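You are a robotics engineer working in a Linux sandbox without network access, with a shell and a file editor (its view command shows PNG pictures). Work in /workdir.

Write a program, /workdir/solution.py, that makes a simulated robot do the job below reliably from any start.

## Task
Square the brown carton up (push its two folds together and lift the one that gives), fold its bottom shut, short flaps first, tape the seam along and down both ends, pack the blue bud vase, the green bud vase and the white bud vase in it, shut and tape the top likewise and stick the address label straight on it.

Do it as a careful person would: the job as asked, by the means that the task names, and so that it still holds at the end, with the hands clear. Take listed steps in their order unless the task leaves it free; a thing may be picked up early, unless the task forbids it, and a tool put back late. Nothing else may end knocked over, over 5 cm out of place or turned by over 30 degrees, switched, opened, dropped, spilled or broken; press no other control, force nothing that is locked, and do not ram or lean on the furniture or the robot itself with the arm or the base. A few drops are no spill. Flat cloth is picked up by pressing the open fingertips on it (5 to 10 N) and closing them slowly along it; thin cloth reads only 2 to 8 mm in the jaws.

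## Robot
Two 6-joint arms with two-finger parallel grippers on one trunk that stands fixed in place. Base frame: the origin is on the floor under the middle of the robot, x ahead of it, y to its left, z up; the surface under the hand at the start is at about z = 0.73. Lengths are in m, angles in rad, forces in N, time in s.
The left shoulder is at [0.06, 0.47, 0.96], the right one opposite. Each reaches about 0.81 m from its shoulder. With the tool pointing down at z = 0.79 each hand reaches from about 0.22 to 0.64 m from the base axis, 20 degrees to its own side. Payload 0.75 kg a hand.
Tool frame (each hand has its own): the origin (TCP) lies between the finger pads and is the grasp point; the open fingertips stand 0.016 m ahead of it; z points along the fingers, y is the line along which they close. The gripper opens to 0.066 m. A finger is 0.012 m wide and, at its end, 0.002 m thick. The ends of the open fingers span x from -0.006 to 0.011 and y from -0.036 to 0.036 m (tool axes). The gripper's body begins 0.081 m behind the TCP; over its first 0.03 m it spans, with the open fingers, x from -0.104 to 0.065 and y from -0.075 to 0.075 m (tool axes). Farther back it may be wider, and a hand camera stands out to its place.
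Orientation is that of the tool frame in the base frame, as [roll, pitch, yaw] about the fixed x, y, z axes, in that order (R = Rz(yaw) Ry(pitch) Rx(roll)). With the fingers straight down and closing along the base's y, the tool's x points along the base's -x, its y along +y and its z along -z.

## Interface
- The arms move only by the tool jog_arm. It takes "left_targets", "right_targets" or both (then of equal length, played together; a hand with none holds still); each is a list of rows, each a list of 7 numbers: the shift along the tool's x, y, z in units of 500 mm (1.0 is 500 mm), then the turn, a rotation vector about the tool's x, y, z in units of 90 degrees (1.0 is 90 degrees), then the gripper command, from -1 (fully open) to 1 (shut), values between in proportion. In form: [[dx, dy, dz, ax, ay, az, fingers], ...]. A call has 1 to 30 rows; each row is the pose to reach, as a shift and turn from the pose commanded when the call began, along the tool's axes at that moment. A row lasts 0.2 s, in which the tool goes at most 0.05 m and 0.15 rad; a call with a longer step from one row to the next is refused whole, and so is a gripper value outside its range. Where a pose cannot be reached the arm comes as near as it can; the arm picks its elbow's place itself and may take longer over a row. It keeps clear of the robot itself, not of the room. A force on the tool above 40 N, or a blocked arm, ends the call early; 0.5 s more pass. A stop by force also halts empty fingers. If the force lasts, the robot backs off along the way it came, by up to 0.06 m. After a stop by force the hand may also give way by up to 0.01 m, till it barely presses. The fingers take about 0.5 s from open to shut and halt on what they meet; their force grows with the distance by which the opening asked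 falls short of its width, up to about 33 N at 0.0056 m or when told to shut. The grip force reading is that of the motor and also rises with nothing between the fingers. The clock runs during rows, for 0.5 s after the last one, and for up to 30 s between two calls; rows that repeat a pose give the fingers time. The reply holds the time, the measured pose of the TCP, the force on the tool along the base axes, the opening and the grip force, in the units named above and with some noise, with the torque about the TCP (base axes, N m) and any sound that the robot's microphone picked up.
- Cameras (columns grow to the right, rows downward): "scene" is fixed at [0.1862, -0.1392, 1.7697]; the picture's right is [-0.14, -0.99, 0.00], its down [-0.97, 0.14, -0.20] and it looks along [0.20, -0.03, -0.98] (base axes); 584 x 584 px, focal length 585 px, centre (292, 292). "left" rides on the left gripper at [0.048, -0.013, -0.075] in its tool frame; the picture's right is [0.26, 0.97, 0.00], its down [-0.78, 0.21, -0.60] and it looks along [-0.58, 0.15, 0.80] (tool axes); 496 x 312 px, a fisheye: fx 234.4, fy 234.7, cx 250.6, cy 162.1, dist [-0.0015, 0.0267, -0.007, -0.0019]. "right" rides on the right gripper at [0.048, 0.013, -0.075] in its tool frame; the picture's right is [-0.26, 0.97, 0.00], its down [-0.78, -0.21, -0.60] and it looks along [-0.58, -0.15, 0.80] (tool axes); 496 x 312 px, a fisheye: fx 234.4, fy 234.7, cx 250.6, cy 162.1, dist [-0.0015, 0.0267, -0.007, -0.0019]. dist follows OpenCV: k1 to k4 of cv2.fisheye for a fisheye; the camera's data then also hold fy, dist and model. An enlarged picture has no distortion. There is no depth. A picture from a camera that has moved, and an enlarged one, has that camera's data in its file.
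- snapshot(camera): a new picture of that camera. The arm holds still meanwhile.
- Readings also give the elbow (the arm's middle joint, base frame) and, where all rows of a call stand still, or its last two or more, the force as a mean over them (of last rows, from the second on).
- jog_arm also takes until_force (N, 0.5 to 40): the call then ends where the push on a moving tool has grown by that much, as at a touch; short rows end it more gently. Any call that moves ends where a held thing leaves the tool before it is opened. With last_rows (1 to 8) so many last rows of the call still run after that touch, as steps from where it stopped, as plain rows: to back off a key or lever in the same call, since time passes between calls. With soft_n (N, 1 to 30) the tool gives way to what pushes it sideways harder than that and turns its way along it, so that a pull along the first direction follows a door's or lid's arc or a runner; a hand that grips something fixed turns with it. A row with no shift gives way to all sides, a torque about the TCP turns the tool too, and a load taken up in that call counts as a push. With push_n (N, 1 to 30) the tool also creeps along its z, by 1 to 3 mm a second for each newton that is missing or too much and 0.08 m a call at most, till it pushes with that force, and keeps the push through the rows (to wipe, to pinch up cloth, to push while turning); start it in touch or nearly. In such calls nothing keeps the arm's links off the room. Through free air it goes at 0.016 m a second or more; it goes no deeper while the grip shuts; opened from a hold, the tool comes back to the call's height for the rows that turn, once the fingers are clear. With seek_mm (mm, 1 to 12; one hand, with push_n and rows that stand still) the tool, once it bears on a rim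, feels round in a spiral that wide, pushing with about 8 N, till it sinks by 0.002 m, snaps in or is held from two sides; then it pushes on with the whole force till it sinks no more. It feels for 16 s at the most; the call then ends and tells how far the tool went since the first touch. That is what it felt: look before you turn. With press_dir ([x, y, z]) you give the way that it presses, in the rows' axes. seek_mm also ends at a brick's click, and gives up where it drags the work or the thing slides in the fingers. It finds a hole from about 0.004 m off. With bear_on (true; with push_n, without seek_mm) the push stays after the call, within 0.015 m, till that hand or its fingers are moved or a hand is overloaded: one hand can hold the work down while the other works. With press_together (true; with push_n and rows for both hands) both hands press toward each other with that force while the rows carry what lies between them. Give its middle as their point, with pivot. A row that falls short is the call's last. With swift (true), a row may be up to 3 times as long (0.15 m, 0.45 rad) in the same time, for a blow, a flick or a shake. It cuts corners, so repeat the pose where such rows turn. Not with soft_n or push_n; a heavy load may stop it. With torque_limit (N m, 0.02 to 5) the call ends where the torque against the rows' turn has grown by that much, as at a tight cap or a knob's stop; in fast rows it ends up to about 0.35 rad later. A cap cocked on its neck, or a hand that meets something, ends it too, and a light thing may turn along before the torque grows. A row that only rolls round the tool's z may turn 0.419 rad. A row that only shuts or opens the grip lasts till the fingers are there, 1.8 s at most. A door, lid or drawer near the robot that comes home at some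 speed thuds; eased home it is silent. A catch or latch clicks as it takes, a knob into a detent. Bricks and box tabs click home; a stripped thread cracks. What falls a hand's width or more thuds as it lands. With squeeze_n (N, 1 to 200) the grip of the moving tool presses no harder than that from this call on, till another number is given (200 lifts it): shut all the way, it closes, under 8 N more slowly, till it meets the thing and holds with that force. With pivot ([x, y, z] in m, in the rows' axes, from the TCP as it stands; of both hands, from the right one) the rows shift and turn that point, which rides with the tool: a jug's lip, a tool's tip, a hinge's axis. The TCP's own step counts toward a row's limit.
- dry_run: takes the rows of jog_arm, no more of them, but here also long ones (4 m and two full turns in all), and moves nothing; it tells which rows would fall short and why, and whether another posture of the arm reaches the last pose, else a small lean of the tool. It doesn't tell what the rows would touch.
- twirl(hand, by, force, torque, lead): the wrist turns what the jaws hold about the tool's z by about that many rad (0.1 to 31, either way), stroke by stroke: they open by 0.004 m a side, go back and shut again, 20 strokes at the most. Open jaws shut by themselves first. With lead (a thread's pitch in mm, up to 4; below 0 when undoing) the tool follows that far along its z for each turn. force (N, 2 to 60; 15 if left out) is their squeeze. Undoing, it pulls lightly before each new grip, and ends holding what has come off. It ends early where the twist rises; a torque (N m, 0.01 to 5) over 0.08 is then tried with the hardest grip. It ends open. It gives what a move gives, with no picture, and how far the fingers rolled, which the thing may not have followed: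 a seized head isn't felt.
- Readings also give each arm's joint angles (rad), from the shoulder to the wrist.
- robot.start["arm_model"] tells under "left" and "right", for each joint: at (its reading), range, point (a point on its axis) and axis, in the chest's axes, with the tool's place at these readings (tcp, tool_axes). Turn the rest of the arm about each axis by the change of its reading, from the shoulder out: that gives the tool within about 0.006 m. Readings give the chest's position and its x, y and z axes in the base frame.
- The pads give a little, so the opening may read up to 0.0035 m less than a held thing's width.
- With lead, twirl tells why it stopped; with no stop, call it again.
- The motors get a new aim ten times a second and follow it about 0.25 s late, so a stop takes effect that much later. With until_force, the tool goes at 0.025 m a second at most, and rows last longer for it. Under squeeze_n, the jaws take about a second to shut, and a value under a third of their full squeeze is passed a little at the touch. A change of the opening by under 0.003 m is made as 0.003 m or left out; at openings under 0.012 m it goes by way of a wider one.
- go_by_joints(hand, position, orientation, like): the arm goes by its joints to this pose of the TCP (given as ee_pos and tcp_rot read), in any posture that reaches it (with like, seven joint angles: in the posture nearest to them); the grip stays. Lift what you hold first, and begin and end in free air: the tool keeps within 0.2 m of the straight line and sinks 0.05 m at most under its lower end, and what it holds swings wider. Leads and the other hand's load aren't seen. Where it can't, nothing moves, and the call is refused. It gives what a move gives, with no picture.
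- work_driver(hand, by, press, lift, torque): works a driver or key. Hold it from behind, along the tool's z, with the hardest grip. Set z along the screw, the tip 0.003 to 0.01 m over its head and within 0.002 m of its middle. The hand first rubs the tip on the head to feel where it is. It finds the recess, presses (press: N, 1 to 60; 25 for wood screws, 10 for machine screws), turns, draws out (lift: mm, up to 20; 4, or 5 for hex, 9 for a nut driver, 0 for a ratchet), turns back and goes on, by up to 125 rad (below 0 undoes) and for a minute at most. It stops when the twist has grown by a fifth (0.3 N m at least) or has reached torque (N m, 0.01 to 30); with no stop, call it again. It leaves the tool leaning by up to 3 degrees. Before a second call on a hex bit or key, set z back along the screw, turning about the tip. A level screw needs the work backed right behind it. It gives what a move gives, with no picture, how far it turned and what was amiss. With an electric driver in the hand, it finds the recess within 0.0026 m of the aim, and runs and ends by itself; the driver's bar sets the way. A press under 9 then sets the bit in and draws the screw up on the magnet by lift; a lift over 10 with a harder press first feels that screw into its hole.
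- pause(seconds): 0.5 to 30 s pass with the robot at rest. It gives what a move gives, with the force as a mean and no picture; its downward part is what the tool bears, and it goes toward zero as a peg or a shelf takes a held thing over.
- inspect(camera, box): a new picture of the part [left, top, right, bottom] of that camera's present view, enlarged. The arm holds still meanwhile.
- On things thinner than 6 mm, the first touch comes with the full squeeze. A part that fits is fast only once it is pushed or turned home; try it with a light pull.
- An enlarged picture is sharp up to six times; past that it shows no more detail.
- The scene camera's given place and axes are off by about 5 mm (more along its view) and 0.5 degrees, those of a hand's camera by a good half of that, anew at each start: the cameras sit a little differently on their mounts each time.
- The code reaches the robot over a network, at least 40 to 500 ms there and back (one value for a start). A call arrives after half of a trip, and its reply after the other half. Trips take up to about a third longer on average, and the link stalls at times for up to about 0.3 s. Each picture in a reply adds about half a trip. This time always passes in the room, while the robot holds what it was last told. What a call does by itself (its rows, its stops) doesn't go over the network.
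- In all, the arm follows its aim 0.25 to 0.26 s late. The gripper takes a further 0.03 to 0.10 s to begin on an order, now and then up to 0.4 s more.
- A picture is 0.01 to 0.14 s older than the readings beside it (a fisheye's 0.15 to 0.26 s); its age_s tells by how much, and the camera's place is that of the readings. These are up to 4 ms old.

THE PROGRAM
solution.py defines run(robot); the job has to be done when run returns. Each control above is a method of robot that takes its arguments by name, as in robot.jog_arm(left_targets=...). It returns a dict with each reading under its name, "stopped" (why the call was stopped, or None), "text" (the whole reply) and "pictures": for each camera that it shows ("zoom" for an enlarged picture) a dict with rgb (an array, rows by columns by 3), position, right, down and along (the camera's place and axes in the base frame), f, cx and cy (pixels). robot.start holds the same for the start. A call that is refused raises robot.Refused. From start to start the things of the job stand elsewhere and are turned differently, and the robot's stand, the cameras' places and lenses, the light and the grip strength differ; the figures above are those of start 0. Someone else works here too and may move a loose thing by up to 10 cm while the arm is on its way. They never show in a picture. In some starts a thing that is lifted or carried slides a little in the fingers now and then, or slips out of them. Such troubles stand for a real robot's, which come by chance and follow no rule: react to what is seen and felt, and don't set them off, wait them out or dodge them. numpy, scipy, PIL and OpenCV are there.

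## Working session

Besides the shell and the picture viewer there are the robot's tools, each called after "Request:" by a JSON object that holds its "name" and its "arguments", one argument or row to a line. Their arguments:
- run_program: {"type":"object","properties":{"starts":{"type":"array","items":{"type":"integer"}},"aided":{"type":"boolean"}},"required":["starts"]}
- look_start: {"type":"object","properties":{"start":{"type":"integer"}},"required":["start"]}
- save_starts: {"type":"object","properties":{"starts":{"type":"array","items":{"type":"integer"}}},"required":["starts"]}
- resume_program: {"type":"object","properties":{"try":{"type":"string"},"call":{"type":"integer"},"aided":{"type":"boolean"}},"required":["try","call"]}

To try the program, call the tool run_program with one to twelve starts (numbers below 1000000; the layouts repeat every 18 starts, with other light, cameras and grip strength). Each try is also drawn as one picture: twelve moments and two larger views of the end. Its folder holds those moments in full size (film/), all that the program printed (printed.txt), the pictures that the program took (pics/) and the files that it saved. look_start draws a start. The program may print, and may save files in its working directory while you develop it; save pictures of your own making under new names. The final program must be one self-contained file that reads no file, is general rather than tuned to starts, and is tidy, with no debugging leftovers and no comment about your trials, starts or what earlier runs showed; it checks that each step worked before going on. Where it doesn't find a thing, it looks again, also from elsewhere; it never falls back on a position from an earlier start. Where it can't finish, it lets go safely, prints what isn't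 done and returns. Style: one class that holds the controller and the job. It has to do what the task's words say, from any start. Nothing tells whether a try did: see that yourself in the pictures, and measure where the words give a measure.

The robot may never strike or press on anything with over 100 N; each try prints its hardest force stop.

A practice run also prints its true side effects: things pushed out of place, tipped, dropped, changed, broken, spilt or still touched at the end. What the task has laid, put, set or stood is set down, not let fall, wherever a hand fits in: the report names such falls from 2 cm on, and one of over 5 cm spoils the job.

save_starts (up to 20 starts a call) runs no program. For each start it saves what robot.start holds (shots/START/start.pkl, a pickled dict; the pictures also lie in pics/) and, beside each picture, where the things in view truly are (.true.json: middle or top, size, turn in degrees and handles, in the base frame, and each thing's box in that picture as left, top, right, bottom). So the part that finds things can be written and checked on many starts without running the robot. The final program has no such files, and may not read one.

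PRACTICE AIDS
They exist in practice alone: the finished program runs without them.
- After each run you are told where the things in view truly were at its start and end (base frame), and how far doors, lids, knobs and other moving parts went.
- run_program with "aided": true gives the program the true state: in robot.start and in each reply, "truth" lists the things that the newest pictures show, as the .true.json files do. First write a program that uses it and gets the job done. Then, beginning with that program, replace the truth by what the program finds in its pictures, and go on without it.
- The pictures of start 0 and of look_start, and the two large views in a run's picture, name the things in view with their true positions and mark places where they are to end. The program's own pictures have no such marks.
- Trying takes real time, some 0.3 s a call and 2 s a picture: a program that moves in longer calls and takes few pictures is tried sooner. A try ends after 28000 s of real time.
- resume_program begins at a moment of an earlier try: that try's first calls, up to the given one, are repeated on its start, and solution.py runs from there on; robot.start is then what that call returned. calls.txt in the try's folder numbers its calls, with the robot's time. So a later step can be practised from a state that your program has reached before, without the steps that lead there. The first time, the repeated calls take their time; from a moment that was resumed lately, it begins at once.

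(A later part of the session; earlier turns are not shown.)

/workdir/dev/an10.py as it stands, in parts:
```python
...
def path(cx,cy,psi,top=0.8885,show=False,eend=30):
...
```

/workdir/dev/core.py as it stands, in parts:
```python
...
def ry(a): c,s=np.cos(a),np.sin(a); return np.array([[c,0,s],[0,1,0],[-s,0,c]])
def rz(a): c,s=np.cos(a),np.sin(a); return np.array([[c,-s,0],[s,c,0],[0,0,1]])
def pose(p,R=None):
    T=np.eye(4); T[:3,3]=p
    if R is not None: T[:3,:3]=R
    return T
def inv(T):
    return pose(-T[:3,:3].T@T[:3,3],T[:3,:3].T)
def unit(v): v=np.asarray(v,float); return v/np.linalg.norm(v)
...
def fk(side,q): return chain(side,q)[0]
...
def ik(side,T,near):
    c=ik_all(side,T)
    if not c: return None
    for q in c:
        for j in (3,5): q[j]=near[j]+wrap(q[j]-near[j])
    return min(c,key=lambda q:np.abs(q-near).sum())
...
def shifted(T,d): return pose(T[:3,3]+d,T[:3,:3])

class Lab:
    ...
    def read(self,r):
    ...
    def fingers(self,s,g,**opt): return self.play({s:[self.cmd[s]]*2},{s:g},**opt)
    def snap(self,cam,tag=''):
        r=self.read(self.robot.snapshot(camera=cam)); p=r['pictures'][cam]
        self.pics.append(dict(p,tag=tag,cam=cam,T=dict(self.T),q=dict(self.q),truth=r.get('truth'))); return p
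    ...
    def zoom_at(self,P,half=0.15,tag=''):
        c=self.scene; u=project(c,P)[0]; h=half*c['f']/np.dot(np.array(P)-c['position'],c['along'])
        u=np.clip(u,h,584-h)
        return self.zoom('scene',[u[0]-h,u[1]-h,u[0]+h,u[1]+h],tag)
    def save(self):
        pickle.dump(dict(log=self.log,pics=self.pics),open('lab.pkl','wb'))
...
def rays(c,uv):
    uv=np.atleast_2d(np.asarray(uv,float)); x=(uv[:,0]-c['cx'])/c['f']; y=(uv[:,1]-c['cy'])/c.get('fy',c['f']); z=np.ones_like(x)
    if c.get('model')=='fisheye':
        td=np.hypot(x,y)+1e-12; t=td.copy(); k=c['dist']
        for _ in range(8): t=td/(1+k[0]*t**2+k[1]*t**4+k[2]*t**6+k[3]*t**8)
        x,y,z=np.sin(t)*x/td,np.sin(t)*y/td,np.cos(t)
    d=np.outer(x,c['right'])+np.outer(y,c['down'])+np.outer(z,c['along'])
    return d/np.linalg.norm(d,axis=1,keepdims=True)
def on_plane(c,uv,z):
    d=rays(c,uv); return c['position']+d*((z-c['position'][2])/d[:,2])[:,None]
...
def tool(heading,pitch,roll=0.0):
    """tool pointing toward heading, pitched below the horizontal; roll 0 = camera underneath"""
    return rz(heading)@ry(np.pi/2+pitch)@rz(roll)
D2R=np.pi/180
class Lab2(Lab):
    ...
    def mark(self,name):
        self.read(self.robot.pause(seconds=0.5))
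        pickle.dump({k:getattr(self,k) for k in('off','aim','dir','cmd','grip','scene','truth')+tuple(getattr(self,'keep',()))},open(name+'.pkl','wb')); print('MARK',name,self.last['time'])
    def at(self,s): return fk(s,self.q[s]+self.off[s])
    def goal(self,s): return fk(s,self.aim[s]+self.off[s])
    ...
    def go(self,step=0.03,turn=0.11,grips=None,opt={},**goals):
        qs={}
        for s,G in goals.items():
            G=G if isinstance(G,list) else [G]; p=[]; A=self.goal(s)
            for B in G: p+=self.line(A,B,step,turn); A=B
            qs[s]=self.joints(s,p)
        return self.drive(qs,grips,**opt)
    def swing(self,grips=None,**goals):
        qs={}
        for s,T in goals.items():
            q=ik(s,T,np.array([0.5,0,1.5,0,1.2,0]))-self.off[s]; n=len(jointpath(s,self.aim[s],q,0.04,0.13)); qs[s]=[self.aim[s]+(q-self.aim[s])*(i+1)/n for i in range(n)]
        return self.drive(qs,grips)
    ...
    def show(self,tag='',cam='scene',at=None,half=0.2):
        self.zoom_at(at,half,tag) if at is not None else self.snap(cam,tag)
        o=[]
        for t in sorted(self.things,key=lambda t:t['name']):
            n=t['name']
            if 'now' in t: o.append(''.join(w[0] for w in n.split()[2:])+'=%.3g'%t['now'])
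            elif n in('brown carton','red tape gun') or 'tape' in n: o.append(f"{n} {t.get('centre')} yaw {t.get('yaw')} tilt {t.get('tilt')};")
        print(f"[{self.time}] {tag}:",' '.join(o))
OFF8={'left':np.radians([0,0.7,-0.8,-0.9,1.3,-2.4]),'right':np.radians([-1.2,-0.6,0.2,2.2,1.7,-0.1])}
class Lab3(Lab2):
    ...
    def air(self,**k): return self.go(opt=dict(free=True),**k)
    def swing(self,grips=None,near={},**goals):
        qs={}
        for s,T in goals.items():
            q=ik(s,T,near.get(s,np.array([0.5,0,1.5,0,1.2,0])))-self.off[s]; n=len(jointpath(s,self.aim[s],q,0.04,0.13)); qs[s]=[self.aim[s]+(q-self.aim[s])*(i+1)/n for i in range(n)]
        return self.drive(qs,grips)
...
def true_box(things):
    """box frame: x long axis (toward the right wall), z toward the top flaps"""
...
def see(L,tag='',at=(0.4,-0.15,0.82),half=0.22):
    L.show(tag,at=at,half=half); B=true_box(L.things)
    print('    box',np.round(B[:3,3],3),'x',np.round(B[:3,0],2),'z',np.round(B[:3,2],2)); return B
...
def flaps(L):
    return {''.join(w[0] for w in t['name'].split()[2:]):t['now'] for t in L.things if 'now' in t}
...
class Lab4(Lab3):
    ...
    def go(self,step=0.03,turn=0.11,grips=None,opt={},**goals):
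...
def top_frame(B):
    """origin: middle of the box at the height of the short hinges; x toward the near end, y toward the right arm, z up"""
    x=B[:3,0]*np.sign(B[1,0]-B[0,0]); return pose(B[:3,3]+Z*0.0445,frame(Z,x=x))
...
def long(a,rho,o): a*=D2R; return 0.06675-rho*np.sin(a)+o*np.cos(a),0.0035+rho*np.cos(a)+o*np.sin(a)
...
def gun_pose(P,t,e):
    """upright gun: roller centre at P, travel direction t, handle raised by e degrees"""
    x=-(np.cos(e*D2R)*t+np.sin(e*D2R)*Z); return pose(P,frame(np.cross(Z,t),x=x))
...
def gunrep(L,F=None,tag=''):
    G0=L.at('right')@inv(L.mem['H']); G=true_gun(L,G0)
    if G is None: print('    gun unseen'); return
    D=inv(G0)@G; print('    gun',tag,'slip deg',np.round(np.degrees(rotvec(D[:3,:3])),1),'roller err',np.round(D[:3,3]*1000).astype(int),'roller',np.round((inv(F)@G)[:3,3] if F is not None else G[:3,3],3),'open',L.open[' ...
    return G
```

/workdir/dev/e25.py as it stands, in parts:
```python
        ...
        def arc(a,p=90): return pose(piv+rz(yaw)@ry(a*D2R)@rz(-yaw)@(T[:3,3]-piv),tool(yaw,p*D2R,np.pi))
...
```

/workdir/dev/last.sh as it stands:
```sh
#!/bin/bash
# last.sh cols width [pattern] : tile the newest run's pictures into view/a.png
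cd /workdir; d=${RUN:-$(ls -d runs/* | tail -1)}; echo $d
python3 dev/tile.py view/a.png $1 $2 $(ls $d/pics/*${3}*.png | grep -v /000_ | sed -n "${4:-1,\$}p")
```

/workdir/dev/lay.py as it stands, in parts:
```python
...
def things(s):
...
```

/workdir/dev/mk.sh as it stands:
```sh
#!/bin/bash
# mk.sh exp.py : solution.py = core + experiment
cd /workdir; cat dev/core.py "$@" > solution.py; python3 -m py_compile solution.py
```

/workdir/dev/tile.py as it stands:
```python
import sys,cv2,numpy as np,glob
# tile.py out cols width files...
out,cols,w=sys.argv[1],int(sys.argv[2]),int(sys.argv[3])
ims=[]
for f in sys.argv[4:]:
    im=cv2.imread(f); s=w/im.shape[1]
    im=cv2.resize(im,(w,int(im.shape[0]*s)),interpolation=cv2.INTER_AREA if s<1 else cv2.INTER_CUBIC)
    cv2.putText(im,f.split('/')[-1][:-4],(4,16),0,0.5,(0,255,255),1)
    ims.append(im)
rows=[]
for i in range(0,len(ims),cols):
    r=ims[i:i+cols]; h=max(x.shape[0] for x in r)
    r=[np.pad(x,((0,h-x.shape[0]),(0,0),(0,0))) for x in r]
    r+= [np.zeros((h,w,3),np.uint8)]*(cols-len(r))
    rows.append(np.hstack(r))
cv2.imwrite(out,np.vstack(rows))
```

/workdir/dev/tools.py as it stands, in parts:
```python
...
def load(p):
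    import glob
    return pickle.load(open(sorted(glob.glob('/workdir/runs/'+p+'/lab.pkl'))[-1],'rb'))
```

View /workdir/view/a.png

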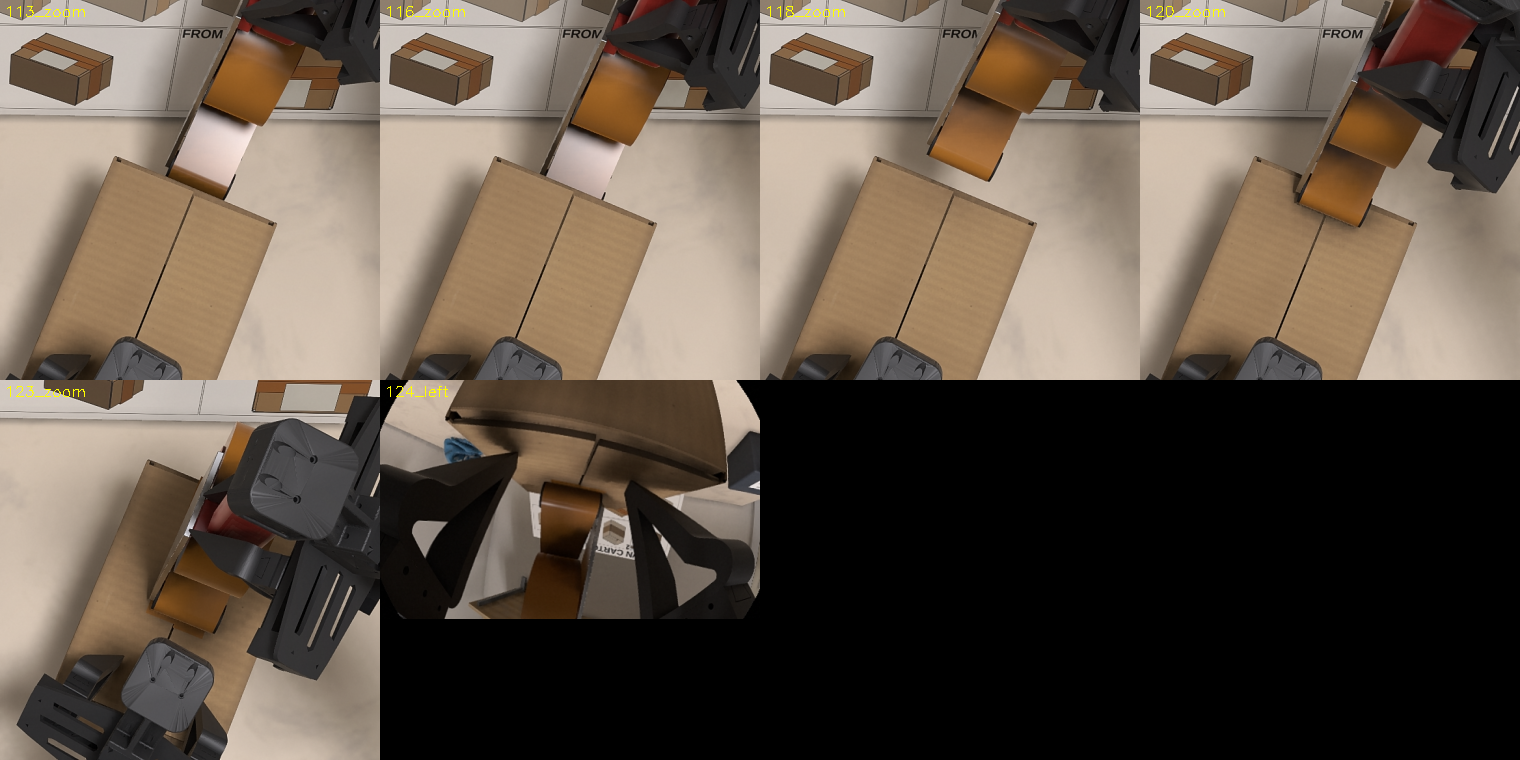

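```bash
cd /workdir
cat >> dev/core.py <<'E'
def taping(L):
    F=L.mem.get('F'); 
    if F is None: F=L.mem['F']=top_frame(see(L))
    t=F[:3,0]; W=lambda x,y,z: F[:3,3]+F[:3,:3]@[x,y,z]; V=lambda x,y,z: F[:3,:3]@[x,y,z]
    def g(x,z,e,fx=0,fz=0,y=0): return gun_pose(W(x,y,z),t,e)@L.mem['H'],V(fx,0,fz)
    def look(x,half=0.15):
        L.zoom_at(W(x,0,0),half)
        try: B=inv(F)@true_box(L.things); print('   box',np.round(B[:3,3],3),'yaw',round(np.degrees(np.arctan(B[1,0]/B[0,0])),1),'tilt',round(np.degrees(np.arccos(min(1,abs(B[2,2])))),1),{k:v for k,v in flaps(L).items() if k in('bbf','fbf')},end='')
        except Exception: pass
        gunrep(L,F); [print(o) for o in L.things if 'tape' in o['name'] and 'gun' not in o['name']]
    return F,W,V,g,look
E
cat > dev/e26.py <<'E'
def run(robot):
    L=Lab4(robot,OFF8,'/workdir/runs/045_start8/half.pkl')
    try:
        F,W,V,g,look=taping(L)
        T=L.goal('left'); L.go(left=[shifted(T,Z*0.01),shifted(T,Z*0.03+V(0.02,0,0)),shifted(T,Z*0.03+V(0.04,-0.1,0))]); look(0)
        c=W(0.22,-0.2,0.03); d=W(0.1,0,-0.03)-c; L.go(left=pose(c,tool(np.arctan2(d[1],d[0]),-20*D2R+0.2,0)) if 0 else pose(W(0.10,-0.17,0.02),tool(-75*D2R,45*D2R,0))); L.snap('left')
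        L.go(right=[g(0.09,0.016,60,3,-10)],step=0.008); look(0.08); L.snap('left'); L.mark('edge')
        L.go(right=[g(0.104,0.016,50,2,-6),g(0.113,0.012,42,0,-3),g(0.116,0.003,35,-1,-2)],step=0.005); look(0.08); L.snap('left')
        L.go(right=[g(0.114,-0.055,30,-1,-2)],step=0.008); look(0.08); L.snap('left')
        for e in(45,60,75):
            L.go(right=[g(0.116,-0.055,e,0)],turn=0.05); look(0.08); L.snap('left')
        L.go(right=[g(0.16,-0.05,60)],step=0.01); look(0.08); L.snap('left')
    finally: L.save()
E
dev/mk.sh dev/e26.py
```

```text
(no output)
```

Request:
{"name": "resume_program", "arguments": {
  "try": "045_start8",
  "call": 97,
  "aided": true
}}

```text
start 8: the program ran to its end; ended at 204 s after 27 calls; force stops 0; side effects: parcel gun is still touched; parcel does not stay where it was left; picture: runs/046_start8/film.png
truly, at the start (base frame, m): brown carton middle [0.401, -0.127, 0.732], turned -82.0 degrees; bud vase middle [0.348, 0.215, 0.777], turned 75.0 degrees; brown carton inside top [0.359, -0.133, 0.798], turned -82.0 degrees; bud vase middle [0.331, 0.12, 0.777], turned 75.0 degrees; bud vase middle [0.42, 0.15, 0.777], turned 75.0 degrees; address label middle [0.538, 0.106, 0.805], turned -89.0 degrees; brown carton left wall middle [0.396, -0.092, 0.738], turned to 2.0 degrees (shut 90.0, open 0.0); brown carton front bottom flap middle [0.321, -0.138, 0.732], turned to 0.0 degrees (shut 90.0, open 0.0); brown carton left bottom flap middle [0.319, -0.103, 0.738], turned to 0.0 degrees (shut 90.0, open 0.0); brown carton back wall middle [0.42, -0.255, 0.74], turned to 178.0 degrees (shut 90.0, open 0.0); brown carton back bottom flap middle [0.339, -0.267, 0.74], turned to 0.0 degrees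 (shut 90.0, open 0.0); brown carton left top flap middle [0.473, -0.081, 0.738], turned to 0.0 degrees (shut 90.0, open 0.0); brown carton front top flap middle [0.482, -0.115, 0.732], turned to 0.0 degrees (shut 90.0, open 0.0); vase board middle [0.377, 0.157, 0.736], turned -105.0 degrees; brown carton back top flap middle [0.5, -0.244, 0.74], turned to 0.0 degrees (shut 90.0, open 0.0); label feeder middle [0.57, 0.106, 0.767], turned -89.0 degrees
truly, at the end (base frame, m): brown carton middle [0.392, -0.243, 0.844], turned -24.0 degrees; bud vase middle [0.348, 0.215, 0.777], turned 75.0 degrees; brown carton inside top [0.42, -0.181, 0.885], turned -24.0 degrees; bud vase middle [0.331, 0.12, 0.777], turned 75.0 degrees; bud vase middle [0.42, 0.15, 0.777], turned 75.0 degrees; address label middle [0.538, 0.106, 0.805], turned -89.0 degrees; red tape gun middle [0.336, -0.106, 1.042], turned -3.0 degrees; brown carton back wall middle [0.45, -0.123, 0.842], turned to 91.5 degrees (shut 90.0, open 0.0); brown carton back bottom flap middle [0.437, -0.152, 0.89], turned to 90.0 degrees (shut 90.0, open 0.0); brown carton left bottom flap middle [0.359, -0.154, 0.887], turned to 89.6 degrees (shut 90.0, open 0.0); brown carton left wall middle [0.328, -0.141, 0.843], turned to 88.5 degrees (shut 90.0, open 0.0); brown carton back top flap middle [0.446, -0.132, 0.762], turned to 15.8 degrees (shut 90.0, open 0.0); brown carton left top flap middle [0.328, -0.142, 0.765], turned to -0.0 degrees (shut 90.0, open 0.0); brown carton front bottom flap middle [0.403, -0.218, 0.912], turned to 53.1 degrees (shut 90.0, open 0.0); brown carton right bottom flap middle [0.484, -0.21, 0.887], turned to 89.6 degrees (shut 90.0, open 0.0); vase board middle [0.377, 0.157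, 0.736], turned -105.0 degrees
truly, parts that move: brown carton left wall turns from 90 (shut) to 0 (open) degrees: 2 at the start, 2 to 88.7 on the way, 88.5 at the end; brown carton front bottom flap turns from 90 (shut) to 0 (open) degrees: 0 at the start, 0 to 90.4 on the way, 53.1 at the end; brown carton left bottom flap turns from 90 (shut) to 0 (open) degrees: 0 at the start, 0 to 90 on the way, 89.6 at the end; brown carton back wall turns from 90 (shut) to 0 (open) degrees: 178 at the start, 91.3 to 178 on the way, 91.5 at the end; brown carton back bottom flap turns from 90 (shut) to 0 (open) degrees: 0 at the start, 0 to 90.4 on the way, 90 at the end; brown carton left top flap turns from 90 (shut) to 0 (open) degrees: 0 at the start, 0 to 0 on the way, -0 at the end; brown carton front top flap turns from 90 (shut) to 0 (open) degrees: 0 at the start, -0.2 to 1.4 on the way, -0.2 at the end; brown carton back top flap turns from 90 (shut) to 0 (open) degrees: 0 at the start, 0 to 15.9 on the way, 15.8 at the end
[176.4] : brown carton [0.389, -0.25, 0.844] yaw -24.0 tilt 90; bbf=90.4 bw=91.3 fbf=90.4 ftf=-0.2 lbf=90 ltf=-0 lw=88.7 rbf=90 rw=88.7 red tape gun [0.45, -0.182, 1.054] yaw 12.0 tilt 100;
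    box [ 0.418 -0.19   0.843] x [ 0.91 -0.42 -0.  ] z [-0.   -0.01 -1.  ]
   box [ 0.    -0.003 -0.045] yaw -0.0 tilt 0.6 {'bbf': 90.4, 'fbf': 53.1}    gun  slip deg [2.  9.8 1.8] roller err [  8   6 -49] roller [-0.006 -0.049  0.019] open 0.0219 Fr [ 8.  3. 12.] e [-5.  0.  9.]
   box [-0.    -0.003 -0.045] yaw -0.1 tilt 0.5 {'bbf': 90.4, 'fbf': 53.1}    gun  slip deg [1.4 9.4 4.6] roller err [ 11  13 -44] roller [ 0.065 -0.048  0.018] open 0.0223 Fr [ 3. -1. 12.] e [1. 4. 0.]
MARK edge 187.7
   box [-0.     0.003 -0.044] yaw -0.0 tilt 0.3 {'bbf': 83.8, 'fbf': 53.1}    gun  slip deg [ 2.3 10.6  4.7] roller err [  9  13 -49] roller [ 0.091 -0.052  0.021] open 0.0223 Fr [ 2. -0.  5.] e [4. 3. 3.]
   box [-0.     0.01  -0.044] yaw -0.2 tilt 0.0 {'bbf': 82.9, 'fbf': 53.1}    gun  slip deg [-11.1   5.7  11.7] roller err [ 13  36 -26] roller [ 0.079 -0.049  0.018] open 0.0265 Fr [ 0. 10. 16.] e [ 0. 12. 21.]
   box [-0.     0.007 -0.044] yaw 0.0 tilt 0.1 {'bbf': 86.0, 'fbf': 53.1}    gun  slip deg [-11.5   5.3  11.8] roller err [ 14  38 -25] roller [ 0.067 -0.052  0.018] open 0.0265 Fr [-2. 10. 11.] e [ 2.  9. 35.]
   box [-0.     0.003 -0.044] yaw -0.1 tilt 0.5 {'bbf': 90.0, 'fbf': 53.1}    gun  slip deg [-11.9   5.   11.9] roller err [ 13  39 -24] roller [ 0.057 -0.055  0.017] open 0.0267 Fr [-4. -1. 11.] e [ 3.  8. 47.]
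   box [ 0.    -0.007 -0.045] yaw -0.1 tilt 1.1 {'bbf': 90.4, 'fbf': 53.1}    gun  slip deg [-13.    4.6  12. ] roller err [ 13  40 -23] roller [ 0.053 -0.065  0.017] open 0.0269 Fr [-3.  2. 17.] e [ 2.  9. 60.]
   >> ['stopped in row 5 (right hand): the arm was blocked; the commanded pose is now the measured one']
   box [ 0.    -0.007 -0.045] yaw -0.1 tilt 1.0 {'bbf': 90.0, 'fbf': 53.1}    gun  slip deg [-13.    4.6  11.9] roller err [ 12  39 -22] roller [ 0.056 -0.063  0.016] open 0.0269 Fr [-2. -1.  0.] e [0. 0. 0.]
```

```bash
cd /workdir; dev/last.sh 4 380 '' '1,8'
```

```text
runs/046_start8
```

View /workdir/view/a.png

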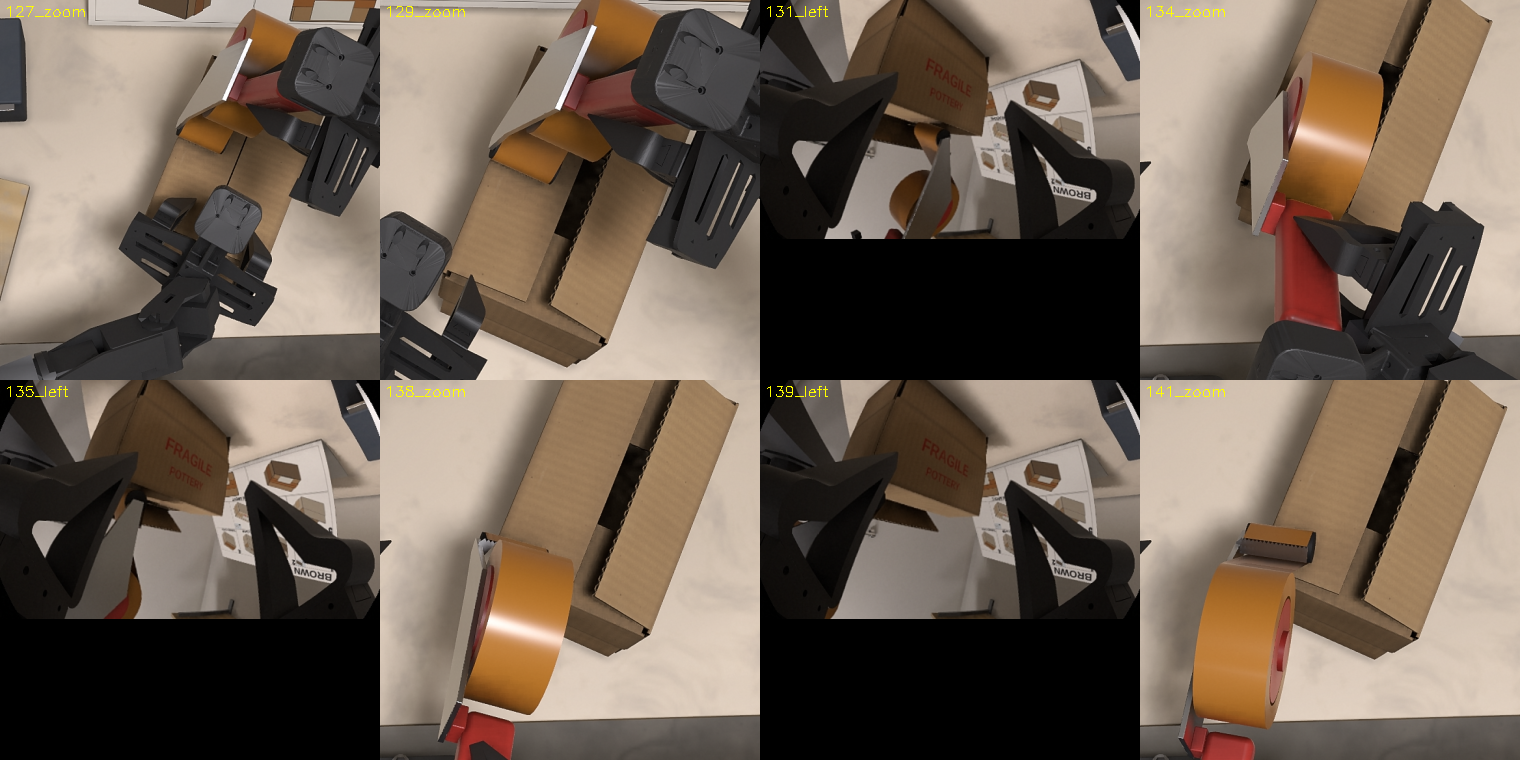

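```bash
cd /workdir
python3 - <<'E'
import pickle,numpy as np
for s in range(18):
    c=pickle.load(open(f'/workdir/shots/{s}/start.pkl','rb'))['pictures']['scene']
    print(s,np.round(c['position'],2),np.round(c['along'],2),round(c['f']),c['rgb'].shape[:2],end=' | ' if s%2==0 else '\n')
E
python3 dev/tile.py view/a.png 3 584 shots/9/pics/000_scene.png shots/14/pics/000_scene.png shots/8/pics/000_scene.png
```

```text
0 [ 0.19 -0.14  1.77] [ 0.2  -0.03 -0.98] 585 (584, 584) | 1 [ 0.13 -0.48  2.08] [ 0.22  0.29 -0.93] 659 (584, 584)
2 [ 0.16 -0.39  2.05] [ 0.23  0.25 -0.94] 742 (584, 584) | 3 [ 0.22 -0.09  1.72] [ 0.23 -0.05 -0.97] 560 (584, 584)
4 [ 0.29 -0.07  1.73] [ 0.18 -0.13 -0.98] 518 (584, 584) | 5 [ 0.08 -0.19  2.04] [ 0.26  0.13 -0.96] 802 (584, 584)
6 [ 0.22 -0.02  1.75] [ 0.22 -0.02 -0.98] 573 (584, 584) | 7 [ 0.09 -0.19  1.78] [ 0.28 -0.02 -0.96] 622 (584, 584)
8 [ 0.19 -0.03  1.78] [ 0.18 -0.01 -0.98] 602 (584, 584) | 9 [ 0.25 -0.7   1.39] [ 0.23  0.77 -0.6 ] 608 (584, 584)
10 [ 0.09 -0.01  1.72] [ 0.3  -0.04 -0.95] 693 (584, 584) | 11 [ 0.07 -0.01  1.73] [ 0.26 -0.21 -0.94] 502 (584, 584)
12 [ 0.15 -0.36  1.82] [ 0.21  0.08 -0.98] 552 (584, 584) | 13 [0.16 0.04 1.76] [ 0.23 -0.14 -0.96] 492 (584, 584)
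14 [ 0.23 -0.79  1.49] [ 0.27  0.7  -0.66] 595 (584, 584) | 15 [ 0.23 -0.24  1.74] [ 0.18  0.17 -0.97] 486 (584, 584)
16 [ 0.24 -0.34  1.73] [ 0.17  0.35 -0.92] 498 (584, 584) | 17 [ 0.28 -0.43  1.77] [ 0.17  0.31 -0.94] 492 (584, 584)
```

View /workdir/view/a.png

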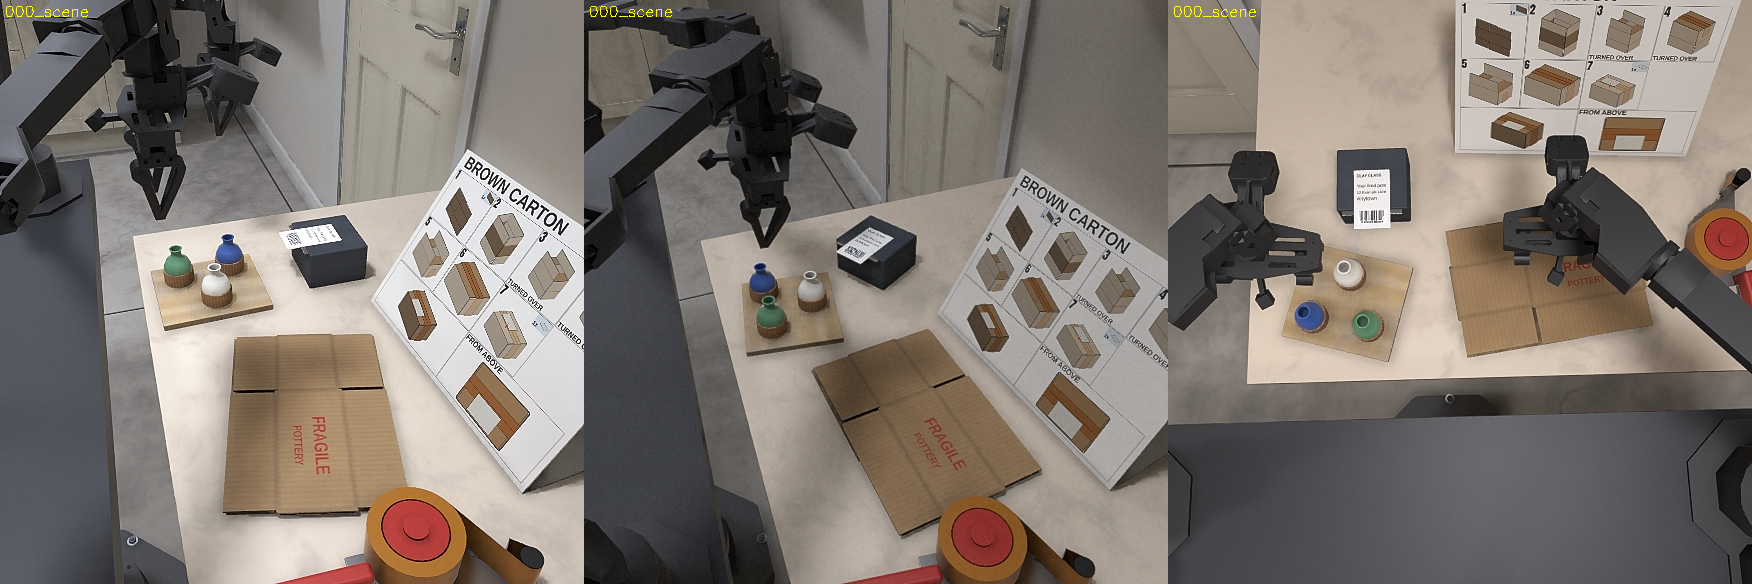

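```bash
cd /workdir; python3 - <<'E'
import sys; sys.path.insert(0,'dev')
from core import *
C={s:pickle.load(open(f'/workdir/shots/{s}/start.pkl','rb'))['pictures']['scene'] for s in(8,9,14)}
for z in(0.78,0.81,0.833,0.86):
    print(z,on_plane(C[8],[(2,425),(584,410)],z)[:,0],on_plane(C[9],[(88,165),(112,584)],z)[:,0])
a,b=on_plane(C[9],[(372,300),(523,492)],0.732); d=rays(C[9],[(467,150)])[0]; e=unit(b-a); k=np.dot(a-C[9]['position'],e)/np.dot(d,e); p=C[9]['position']+k*d
print(a,b,np.linalg.norm(b-a),p,p-a,np.degrees(np.arcsin(unit(p-a)[2])))
a,b=on_plane(C[14],[(939-584,315),(1111-584,490)],0.732); d=rays(C[14],[(1022-584,168)])[0]; e=unit(b-a); k=np.dot(a-C[14]['position'],e)/np.dot(d,e); p=C[14]['position']+k*d
print(a,b,np.linalg.norm(b-a),p,p-a,np.degrees(np.arcsin(unit(p-a)[2])))
print(on_plane(C[8],[(1455-1168,155),(1688-1168,156)],0.732))
from lay import things
for s in range(18):
    g=things(s).get('red tape gun'); print(s,g and (g['handles'],g['yaw']),end='; ')
E
```

```text
0.78 [0.1732 0.167 ] [0.1716 0.1682]
0.81 [0.1739 0.1678] [0.1757 0.1725]
0.833 [0.1743 0.1685] [0.1788 0.1757]
0.86 [0.1749 0.1692] [0.1824 0.1795]
[0.634 0.084 0.732] [ 0.6635 -0.3374  0.732 ] 0.422433148382041 [0.7783 0.0941 0.9933] [0.1443 0.0101 0.2613] 61.025602017868074
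[ 0.6182 -0.0884  0.732 ] [ 0.6897 -0.495   0.732 ] 0.41281688772997693 [ 0.7605 -0.0634  0.9946] [0.1423 0.025  0.2626] 61.177869326494196
[[ 0.6421 -0.0376  0.732 ]
 [ 0.6265 -0.4659  0.732 ]]
0 None; 1 None; 2 None; 3 ([[0.375, -0.571, 0.759]], -10.0); 4 None; 5 None; 6 ([[0.328, -0.514, 0.759]], -11.0); 7 ([[0.344, -0.668, 0.759]], 11.0); 8 None; 9 None; 10 None; 11 None; 12 None; 13 None; 14 None; 15 None; 16 None; 17 None; 
```

```bash
cd /workdir
cat >> dev/core.py <<'E'
def take_gun(L,F,yaw=9*D2R,centre=(0.424,-0.506,0.759),pitch=57):
    t=F[:3,0]; W=lambda x,y,z: F[:3,3]+F[:3,:3]@[x,y,z]; psi=np.arctan2(t[1],t[0])
    G=pose(np.array(centre)-rz(yaw)@[-0.1415,0.051,0],rz(yaw))
    H=pose([-0.185,0.0335,-0.009],tool(0,pitch*D2R,np.pi)); T=G@H; L.mem['H']=H; L.mem['home']=G
    near=dict(right=np.array([0,0,2,2.0,0.4,0.5]))
    L.swing(right=shifted(T,Z*0.12),grips=dict(right=-0.6),near=near)
    L.air(right=shifted(T,Z*0.04)); L.air(right=T); L.fingers('right',1); print(L.q['right'])
    def hang(tag):
        L.snap('right'); g=[o for o in L.things if o['name']=='red tape gun']
        if not g: L.show(at=L.at('right')[:3,3],half=0.25)
        G=gunrep(L,tag=tag); D=inv(G)@L.at('right'); print('      TCP in gun',np.round(D[:3,3],4),'tilt',np.degrees(np.arcsin(D[0,2]))); return D
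    L.load['right']=(0.4,inv(H)[:3]@[-0.11,0.04,0,1])
    N=pose([0.01,0.0335,-0.029]); arc=lambda a: G@N@pose([0,0,0],ry(a*D2R))@inv(N)@H
    L.go(right=[arc(a) for a in(10,20,30,40,50)]+[shifted(arc(50),Z*0.12)],step=0.015); hang('up'); print(L.q['right'])
    U=gun_pose(W(-0.12,0.14,-0.02),t,90)@H
    L.swing(right=U); L.mem['H']=H=hang('upright'); L.load['right']=(0.4,inv(H)[:3]@[-0.11,0.04,0,1])
E
cat > dev/e27.py <<'E'
def run(robot):
    L=Lab4(robot,OFF8,'/workdir/runs/037_start8/long.pkl')
    try:
        F,W,V,g,look=taping(L); L.go(left=(L.goal('left'),-Z*26))
        take_gun(L,F)
        L.air(right=[g(-0.135,-0.045,105,y=0.1),g(-0.133,-0.05,110)]); look(-0.1); L.mark('gun')
        for e,f in((110,3),(110,6),(120,6),(120,10)):
            print('try',e,f)
            L.go(right=[g(-0.13,-0.05,e),g(-0.115,-0.05,e),g(-0.113,-0.05,e,f)],step=0.006); look(-0.1)
            r=L.go(right=[g(-0.113,-0.012,e,f,1)],step=0.008); look(-0.1)
            if 'rip' in r['text']: break
            L.go(right=g(-0.13,-0.012,e))
        L.go(right=[g(-0.114,0.026,95,0,2)],step=0.008); look(-0.1)
        L.go(right=[g(-0.1,0.024,90,2,2),g(-0.09,0.016,85,2,-8)],step=0.006); look(-0.1)
        L.go(right=[g(0.0,0.016,80,3,-10)],step=0.008); look(-0.03)
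        L.mark('half')
    finally: L.save()
E
dev/mk.sh dev/e27.py; cat > dev/an11.py <<'E'
import sys; sys.path.insert(0,'/workdir/dev')
from core import *
yaw=9*D2R; G=pose(np.array([0.424,-0.506,0.759])-rz(yaw)@[-0.1415,0.051,0],rz(yaw)); H=pose([-0.185,0.0335,-0.009],tool(0,57*D2R,np.pi))
N=pose([0.01,0.0335,-0.029]); arc=lambda a: G@N@pose([0,0,0],ry(a*D2R))@inv(N)@H
q=np.array([0,0,2,2.0,0.4,0.5])
for T in [shifted(arc(0),Z*.12)]+[arc(a) for a in range(0,51,10)]+[shifted(arc(50),Z*.12)]:
    q=ik('right',T,q); print(np.round(q,2))
F=pose([0.417,-0.192,0.8885],rz(156*D2R)); U=gun_pose(F[:3]@[-0.12,0.14,-0.02,1],F[:3,0],90)@H; q1=ik('right',U,np.array([0.5,0,1.5,0,1.2,0])); print(q1)
for u in np.linspace(0,1,9):
    g=fk('right',q+(q1-q)*u)@inv(H); print(np.round(g[:3,3],3),np.round(g[:3,0],2),np.round(g[:3,2],2))
E
python3 dev/an11.py
```

```text
[-0.34 -0.09  2.51  0.95  0.33  1.79]
[-0.34  0.41  2.55  2.45  0.42  0.22]
[-0.27  0.24  2.44  1.08  0.19  1.67]
[-0.21  0.19  2.27  0.18  0.48  2.62]
[-0.16  0.23  2.05  0.02  0.81  2.81]
[-0.12  0.32  1.79 -0.04  1.14  2.89]
[-0.08  0.48  1.49 -0.07  1.46  2.92]
[-0.08  0.38  1.23 -0.07  1.82  2.9 ]
[-0.1508  0.1149  1.7571  1.059   1.1878 -1.6908]
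[ 0.597 -0.53   0.876] [ 0.63  0.1  -0.77] [0.76 0.12 0.64]
[ 0.586 -0.401  0.89 ] [ 0.49  0.61 -0.62] [0.59 0.29 0.75]
[ 0.534 -0.305  0.933] [ 0.15  0.91 -0.38] [0.3  0.32 0.9 ]
[ 0.459 -0.26   0.977] [-0.26  0.95 -0.19] [-0.05  0.19  0.98]
[ 0.387 -0.26   0.996] [-0.61  0.77 -0.18] [-0.36 -0.07  0.93]
[ 0.343 -0.287  0.978] [-0.78  0.51 -0.36] [-0.57 -0.36  0.73]
[ 0.342 -0.321  0.935] [-0.72  0.27 -0.64] [-0.64 -0.62  0.45]
[ 0.388 -0.348  0.89 ] [-0.43  0.1  -0.9 ] [-0.57 -0.8   0.18]
[ 0.47  -0.369  0.868] [ 0.  0. -1.] [-0.41 -0.91 -0.  ]
```

```bash
cd /workdir; python3 - <<'E'
s=open('dev/core.py').read()
a=s.index("    N=pose([0.01,0.0335,-0.029]); arc"); b=s.index("    L.swing(right=U)")
s=s[:a]+"""    L.go(right=shifted(T,Z*0.12),step=0.012); hang('up')
    p=T[:3,3]+[0.04,0,0.3]; U=gun_pose(W(-0.12,0.14,-0.02),t,90)@H
    L.go(right=[pose(p,tool(a,90*D2R,np.pi)) for a in np.linspace(yaw,psi+np.pi/2,5)]+[U])
"""+s[b:].replace("L.swing(right=U); ","",1)
open('dev/core.py','w').write(s)
E
dev/mk.sh dev/e27.py
```

```text
(no output)
```

Request:
{"name": "resume_program", "arguments": {
  "try": "037_start8",
  "call": 69,
  "aided": true
}}

```text
start 8: the program ran to its end; ended at 188 s after 42 calls; force stops 6, the hardest at 40 N; side effects: parcel back bottom is still touched; parcel gun is still touched; picture: runs/047_start8/film.png
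truly, at the start (base frame, m): brown carton middle [0.401, -0.127, 0.732], turned -82.0 degrees; bud vase middle [0.348, 0.215, 0.777], turned 75.0 degrees; brown carton inside top [0.359, -0.133, 0.798], turned -82.0 degrees; bud vase middle [0.331, 0.12, 0.777], turned 75.0 degrees; bud vase middle [0.42, 0.15, 0.777], turned 75.0 degrees; address label middle [0.538, 0.106, 0.805], turned -89.0 degrees; brown carton left wall middle [0.396, -0.092, 0.738], turned to 2.0 degrees (shut 90.0, open 0.0); brown carton front bottom flap middle [0.321, -0.138, 0.732], turned to 0.0 degrees (shut 90.0, open 0.0); brown carton left bottom flap middle [0.319, -0.103, 0.738], turned to 0.0 degrees (shut 90.0, open 0.0); brown carton back wall middle [0.42, -0.255, 0.74], turned to 178.0 degrees (shut 90.0, open 0.0); brown carton back bottom flap middle [0.339, -0.267, 0.74], turned to 0.0 degrees (shut 90.0, open 0.0); brown carton left top flap middle [0.473, -0.081, 0.738], turned to 0.0 degrees (shut 90.0, open 0.0); brown carton front top flap middle [0.482, -0.115, 0.732], turned to 0.0 degrees (shut 90.0, open 0.0); vase board middle [0.377, 0.157, 0.736], turned -105.0 degrees; brown carton back top flap middle [0.5, -0.244, 0.74], turned to 0.0 degrees (shut 90.0, open 0.0); label feeder middle [0.57, 0.106, 0.767], turned -89.0 degrees
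truly, at the end (base frame, m): brown carton middle [0.38, -0.245, 0.844], turned -22.0 degrees; bud vase middle [0.348, 0.215, 0.777], turned 75.0 degrees; brown carton inside top [0.405, -0.183, 0.886], turned -22.0 degrees; bud vase middle [0.331, 0.12, 0.777], turned 75.0 degrees; bud vase middle [0.42, 0.15, 0.777], turned 75.0 degrees; address label middle [0.538, 0.106, 0.805], turned -89.0 degrees; brown carton left bottom flap middle [0.343, -0.158, 0.89], turned to 87.6 degrees (shut 90.0, open 0.0); brown carton front bottom flap middle [0.39, -0.22, 0.912], turned to 52.5 degrees (shut 90.0, open 0.0); red tape gun middle [0.623, -0.29, 0.93], turned 156.0 degrees; brown carton back bottom flap middle [0.422, -0.15, 0.906], turned to 64.3 degrees (shut 90.0, open 0.0); brown carton left wall middle [0.312, -0.145, 0.844], turned to 88.8 degrees (shut 90.0, open 0.0); brown carton back wall middle [0.433, -0.122, 0.844], turned to 91.2 degrees (shut 90.0, open 0.0); brown carton right bottom flap middle [0.47, -0.209, 0.889], turned to 88.3 degrees (shut 90.0, open 0.0); brown carton left top flap middle [0.312, -0.145, 0.766], turned to -0.0 degrees (shut 90.0, open 0.0); brown carton right wall middle [0.501, -0.222, 0.844], turned to 88.8 degrees (shut 90.0, open 0.0); leaflet middle [0.734, -0.25, 0.863], turned -93.0 degrees
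truly, parts that move: brown carton left wall turns from 90 (shut) to 0 (open) degrees: 2 at the start, 2 to 88.8 on the way, 88.8 at the end; brown carton front bottom flap turns from 90 (shut) to 0 (open) degrees: 0 at the start, 0 to 90.4 on the way, 52.5 at the end; brown carton left bottom flap turns from 90 (shut) to 0 (open) degrees: 0 at the start, 0 to 90 on the way, 87.6 at the end; brown carton back wall turns from 90 (shut) to 0 (open) degrees: 178 at the start, 91.2 to 178 on the way, 91.2 at the end; brown carton back bottom flap turns from 90 (shut) to 0 (open) degrees: 0 at the start, 0 to 90.4 on the way, 64.3 at the end; brown carton left top flap turns from 90 (shut) to 0 (open) degrees: 0 at the start, 0 to 0 on the way, -0 at the end; brown carton front top flap turns from 90 (shut) to 0 (open) degrees: 0 at the start, 0 to 1.4 on the way, 1.1 at the end; brown carton back top flap turns from 90 (shut) to 0 (open) degrees: 0 at the start, 0 to 0 on the way, 0 at the end
3.  5.  1.]
try 120 6
   >> ['stopped in row 16 (right hand): the force on the tool passed its limit at 40 N (the readings are from after the stop); the commanded pose is now the measured one']
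   box [-0.    -0.    -0.044] yaw 0.3 tilt 0.3 {'fbf': 83.0, 'bbf': 85.3}    gun  slip deg [0.9 0.9 0.3] roller err [-1  1 -4] roller [-0.115  0.003 -0.07 ] open 0.0219 Fr [-24.  -0.  -6.] e [0. 0. 0.]
   box [ 0.    -0.001 -0.045] yaw 0.3 tilt 0.5 {'fbf': 79.8, 'bbf': 83.1}    gun  slip deg [0.3 0.8 0.2] roller err [-1  1 -3] roller [-0.113 -0.008  0.006] open 0.0219 Fr [  2.  -2. -12.] e [-4.  6. 21.]
try 120 10
   >> ['stopped in row 10 (right hand): the force on the tool passed its limit at 40 N (the readings are from after the stop); the commanded pose is now the measured one']
   box [ 0.001 -0.001 -0.045] yaw 0.3 tilt 0.3 {'fbf': 72.1, 'bbf': 78.5}    gun  slip deg [0.9 0.6 0.7] roller err [ 1  1 -4] roller [-0.122 -0.003 -0.055] open 0.0219 Fr [-22.  -0.  -7.] e [0. 0. 0.]
   >> ['stopped in row 5 (right hand): the force on the tool passed its limit at 40 N (the readings are from after the stop); the commanded pose is now the measured one']
   box [ 0.013 -0.004 -0.044] yaw 2.6 tilt 0.2 {'fbf': 63.8, 'bbf': 74.9}    gun  slip deg [-0.1  0.5  0.6] roller err [ 0  1 -2] roller [-0.104 -0.001 -0.044] open 0.0219 Fr [ 4. -1. -0.] e [0. 0. 0.]
   >> ['stopped in row 3 (right hand): the force on the tool passed its limit at 40 N (the readings are from after the stop); the commanded pose is now the measured one']
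   box [ 0.013 -0.004 -0.044] yaw 2.6 tilt 0.2 {'fbf': 59.1, 'bbf': 71.9}    gun  slip deg [0.9 2.4 0.5] roller err [ 4  1 -9] roller [-0.128 -0.009 -0.027] open 0.0219 Fr [-24.  -0.  -8.] e [0. 0. 0.]
   >> ['stopped in row 4 (right hand): the force on the tool passed its limit at 40 N (the readings are from after the stop); the commanded pose is now the measured one']
   box [ 0.013 -0.004 -0.044] yaw 2.6 tilt 0.1 {'fbf': 54.5, 'bbf': 68.3}    gun  slip deg [ 0.8  2.6 -0.2] roller err [  4  -1 -10] roller [-0.124 -0.007 -0.029] open 0.0219 Fr [-23.  -1.  -7.] e [0. 0. 0.]
   >> ['stopped in row 3 (right hand): the force on the tool passed its limit at 40 N (the readings are from after the stop); the commanded pose is now the measured one']
   box [ 0.013 -0.003 -0.044] yaw 2.5 tilt 0.1 {'fbf': 52.5, 'bbf': 64.6}    gun  slip deg [0.4 2.7 0.5] roller err [ 2  1 -9] roller [-0.112  0.002 -0.054] open 0.0219 Fr [-22.  -1.  -7.] e [0. 0. 0.]
MARK half 188.1
```

```bash
cd /workdir; cut -c1-230 runs/047_start8/printed.txt | head -14
```

```text
[129.1] : brown carton [0.388, -0.252, 0.844] yaw -24.0 tilt 90; bbf=84 bw=91.3 fbf=79.3 ftf=1.4 lbf=89.1 ltf=-0 lw=88.7 rbf=89.3 rw=88.7 red tape gun [0.424, -0.506, 0.759] yaw 9.0 tilt 0;
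    box [ 0.417 -0.192  0.844] x [ 0.91 -0.42 -0.  ] z [-0. -0. -1.]
[-0.325  0.417  2.545  2.431  0.403  0.195]
    gun up slip deg [-1.2  1.3  0.6] roller err [ 4  3 -5] roller [ 0.578 -0.537  0.877] open 0.0219 Fr [  2.   2. -11.] e [ 3. -4.  1.]
      TCP in gun [-0.189   0.0329 -0.0071] tilt 34.28920017069868
    gun upright slip deg [-0.9  1.6 -1.1] roller err [ 1  2 -8] roller [ 0.47  -0.364  0.865] open 0.0219 Fr [ 3. -1.  2.] e [ 1. -0. -2.]
      TCP in gun [-0.1863  0.028  -0.0061] tilt 34.62569317147532
   box [ 0.    -0.    -0.045] yaw 0.2 tilt 0.4 {'fbf': 90.4, 'bbf': 90.4}    gun  slip deg [1.6 0.1 0.3] roller err [ 0  1 -3] roller [-0.135 -0.004 -0.049] open 0.0219 Fr [-22.  -2.  -7.] e [ 1. -1.  1.]
MARK gun 160.5
try 110 3
   box [ 0.    -0.    -0.045] yaw 0.1 tilt 0.4 {'fbf': 90.4, 'bbf': 90.4}    gun  slip deg [0.1 0.1 0.5] roller err [ 1  0 -1] roller [-0.116  0.003 -0.055] open 0.0219 Fr [29. -1. -6.] e [-1. -1. -2.]
   box [ 0.    -0.    -0.045] yaw 0.1 tilt 0.4 {'fbf': 90.4, 'bbf': 90.4}    gun  slip deg [-0.2 -0.1 -0.1] roller err [ 0 -1  0] roller [-0.114 -0.002 -0.013] open 0.0219 Fr [  1.  -1. -13.] e [1. 3. 0.]
try 110 6
   box [ 0.    -0.    -0.045] yaw 0.1 tilt 0.4 {'fbf': 90.4, 'bbf': 90.4}    gun  slip deg [-0.1  0.   1.2] roller err [1 3 0] roller [-0.115  0.004 -0.055] open 0.0221 Fr [25. -1. -6.] e [-4.  1. -2.]
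```

```bash
cd /workdir
grep pause runs/047_start8/calls.txt | tail -2; cat > dev/e28.py <<'E'
def run(robot):
    L=Lab4(robot,OFF8,'/workdir/runs/047_start8/gun.pkl')
    try:
        F,W,V,g,look=taping(L); look(-0.1)
        L.go(right=[g(-0.13,0.03,95),g(-0.095,0.03,85),g(-0.095,0.02,85)],step=0.01); look(-0.1)
        for i,f in enumerate((0,2,4,6,8)):
            x=-0.095+0.018*i; print('f',f); L.go(right=[g(x,0.017,85,0,-f),g(x+0.018,0.017,85,0,-f)],step=0.006); print('   e',np.round((L.at('right')[:3,3]-L.goal('right')[:3,3])*1000,1),L.F['right'][:3])
        L.go(right=[g(0.0,0.017,85,2,-12)],step=0.008); look(0)
        T=L.goal('left'); L.go(left=[shifted(T,Z*0.01),shifted(T,Z*0.03+V(0.02,0,0)),shifted(T,Z*0.03+V(0.04,-0.1,0))]); look(0)
        L.go(left=pose(W(0.14,-0.17,0.02),tool(-85*D2R,45*D2R,0)))
        L.go(right=[g(0.09,0.016,60,3,-10)],step=0.008); look(0.0); L.snap('left'); L.mark('edge')
        L.go(right=[g(0.106,0.017,50,3,-4),g(0.116,0.014,42,2,-1),g(0.118,0.003,35,0,-2)],step=0.005); look(0.05); L.snap('left')
        L.go(right=[g(0.114,-0.055,30,-1,-2)],step=0.008); look(0.05); L.snap('left')
        for e in(45,60,75):
            L.go(right=[g(0.116,-0.055,e,0)],turn=0.05); look(0.05); L.snap('left')
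        L.go(right=[g(0.16,-0.05,60)],step=0.01); look(0.05); L.snap('left')
    finally: L.save()
E
dev/mk.sh dev/e28.py
```

```text
84 160.5 s pause
111 188.1 s pause
```

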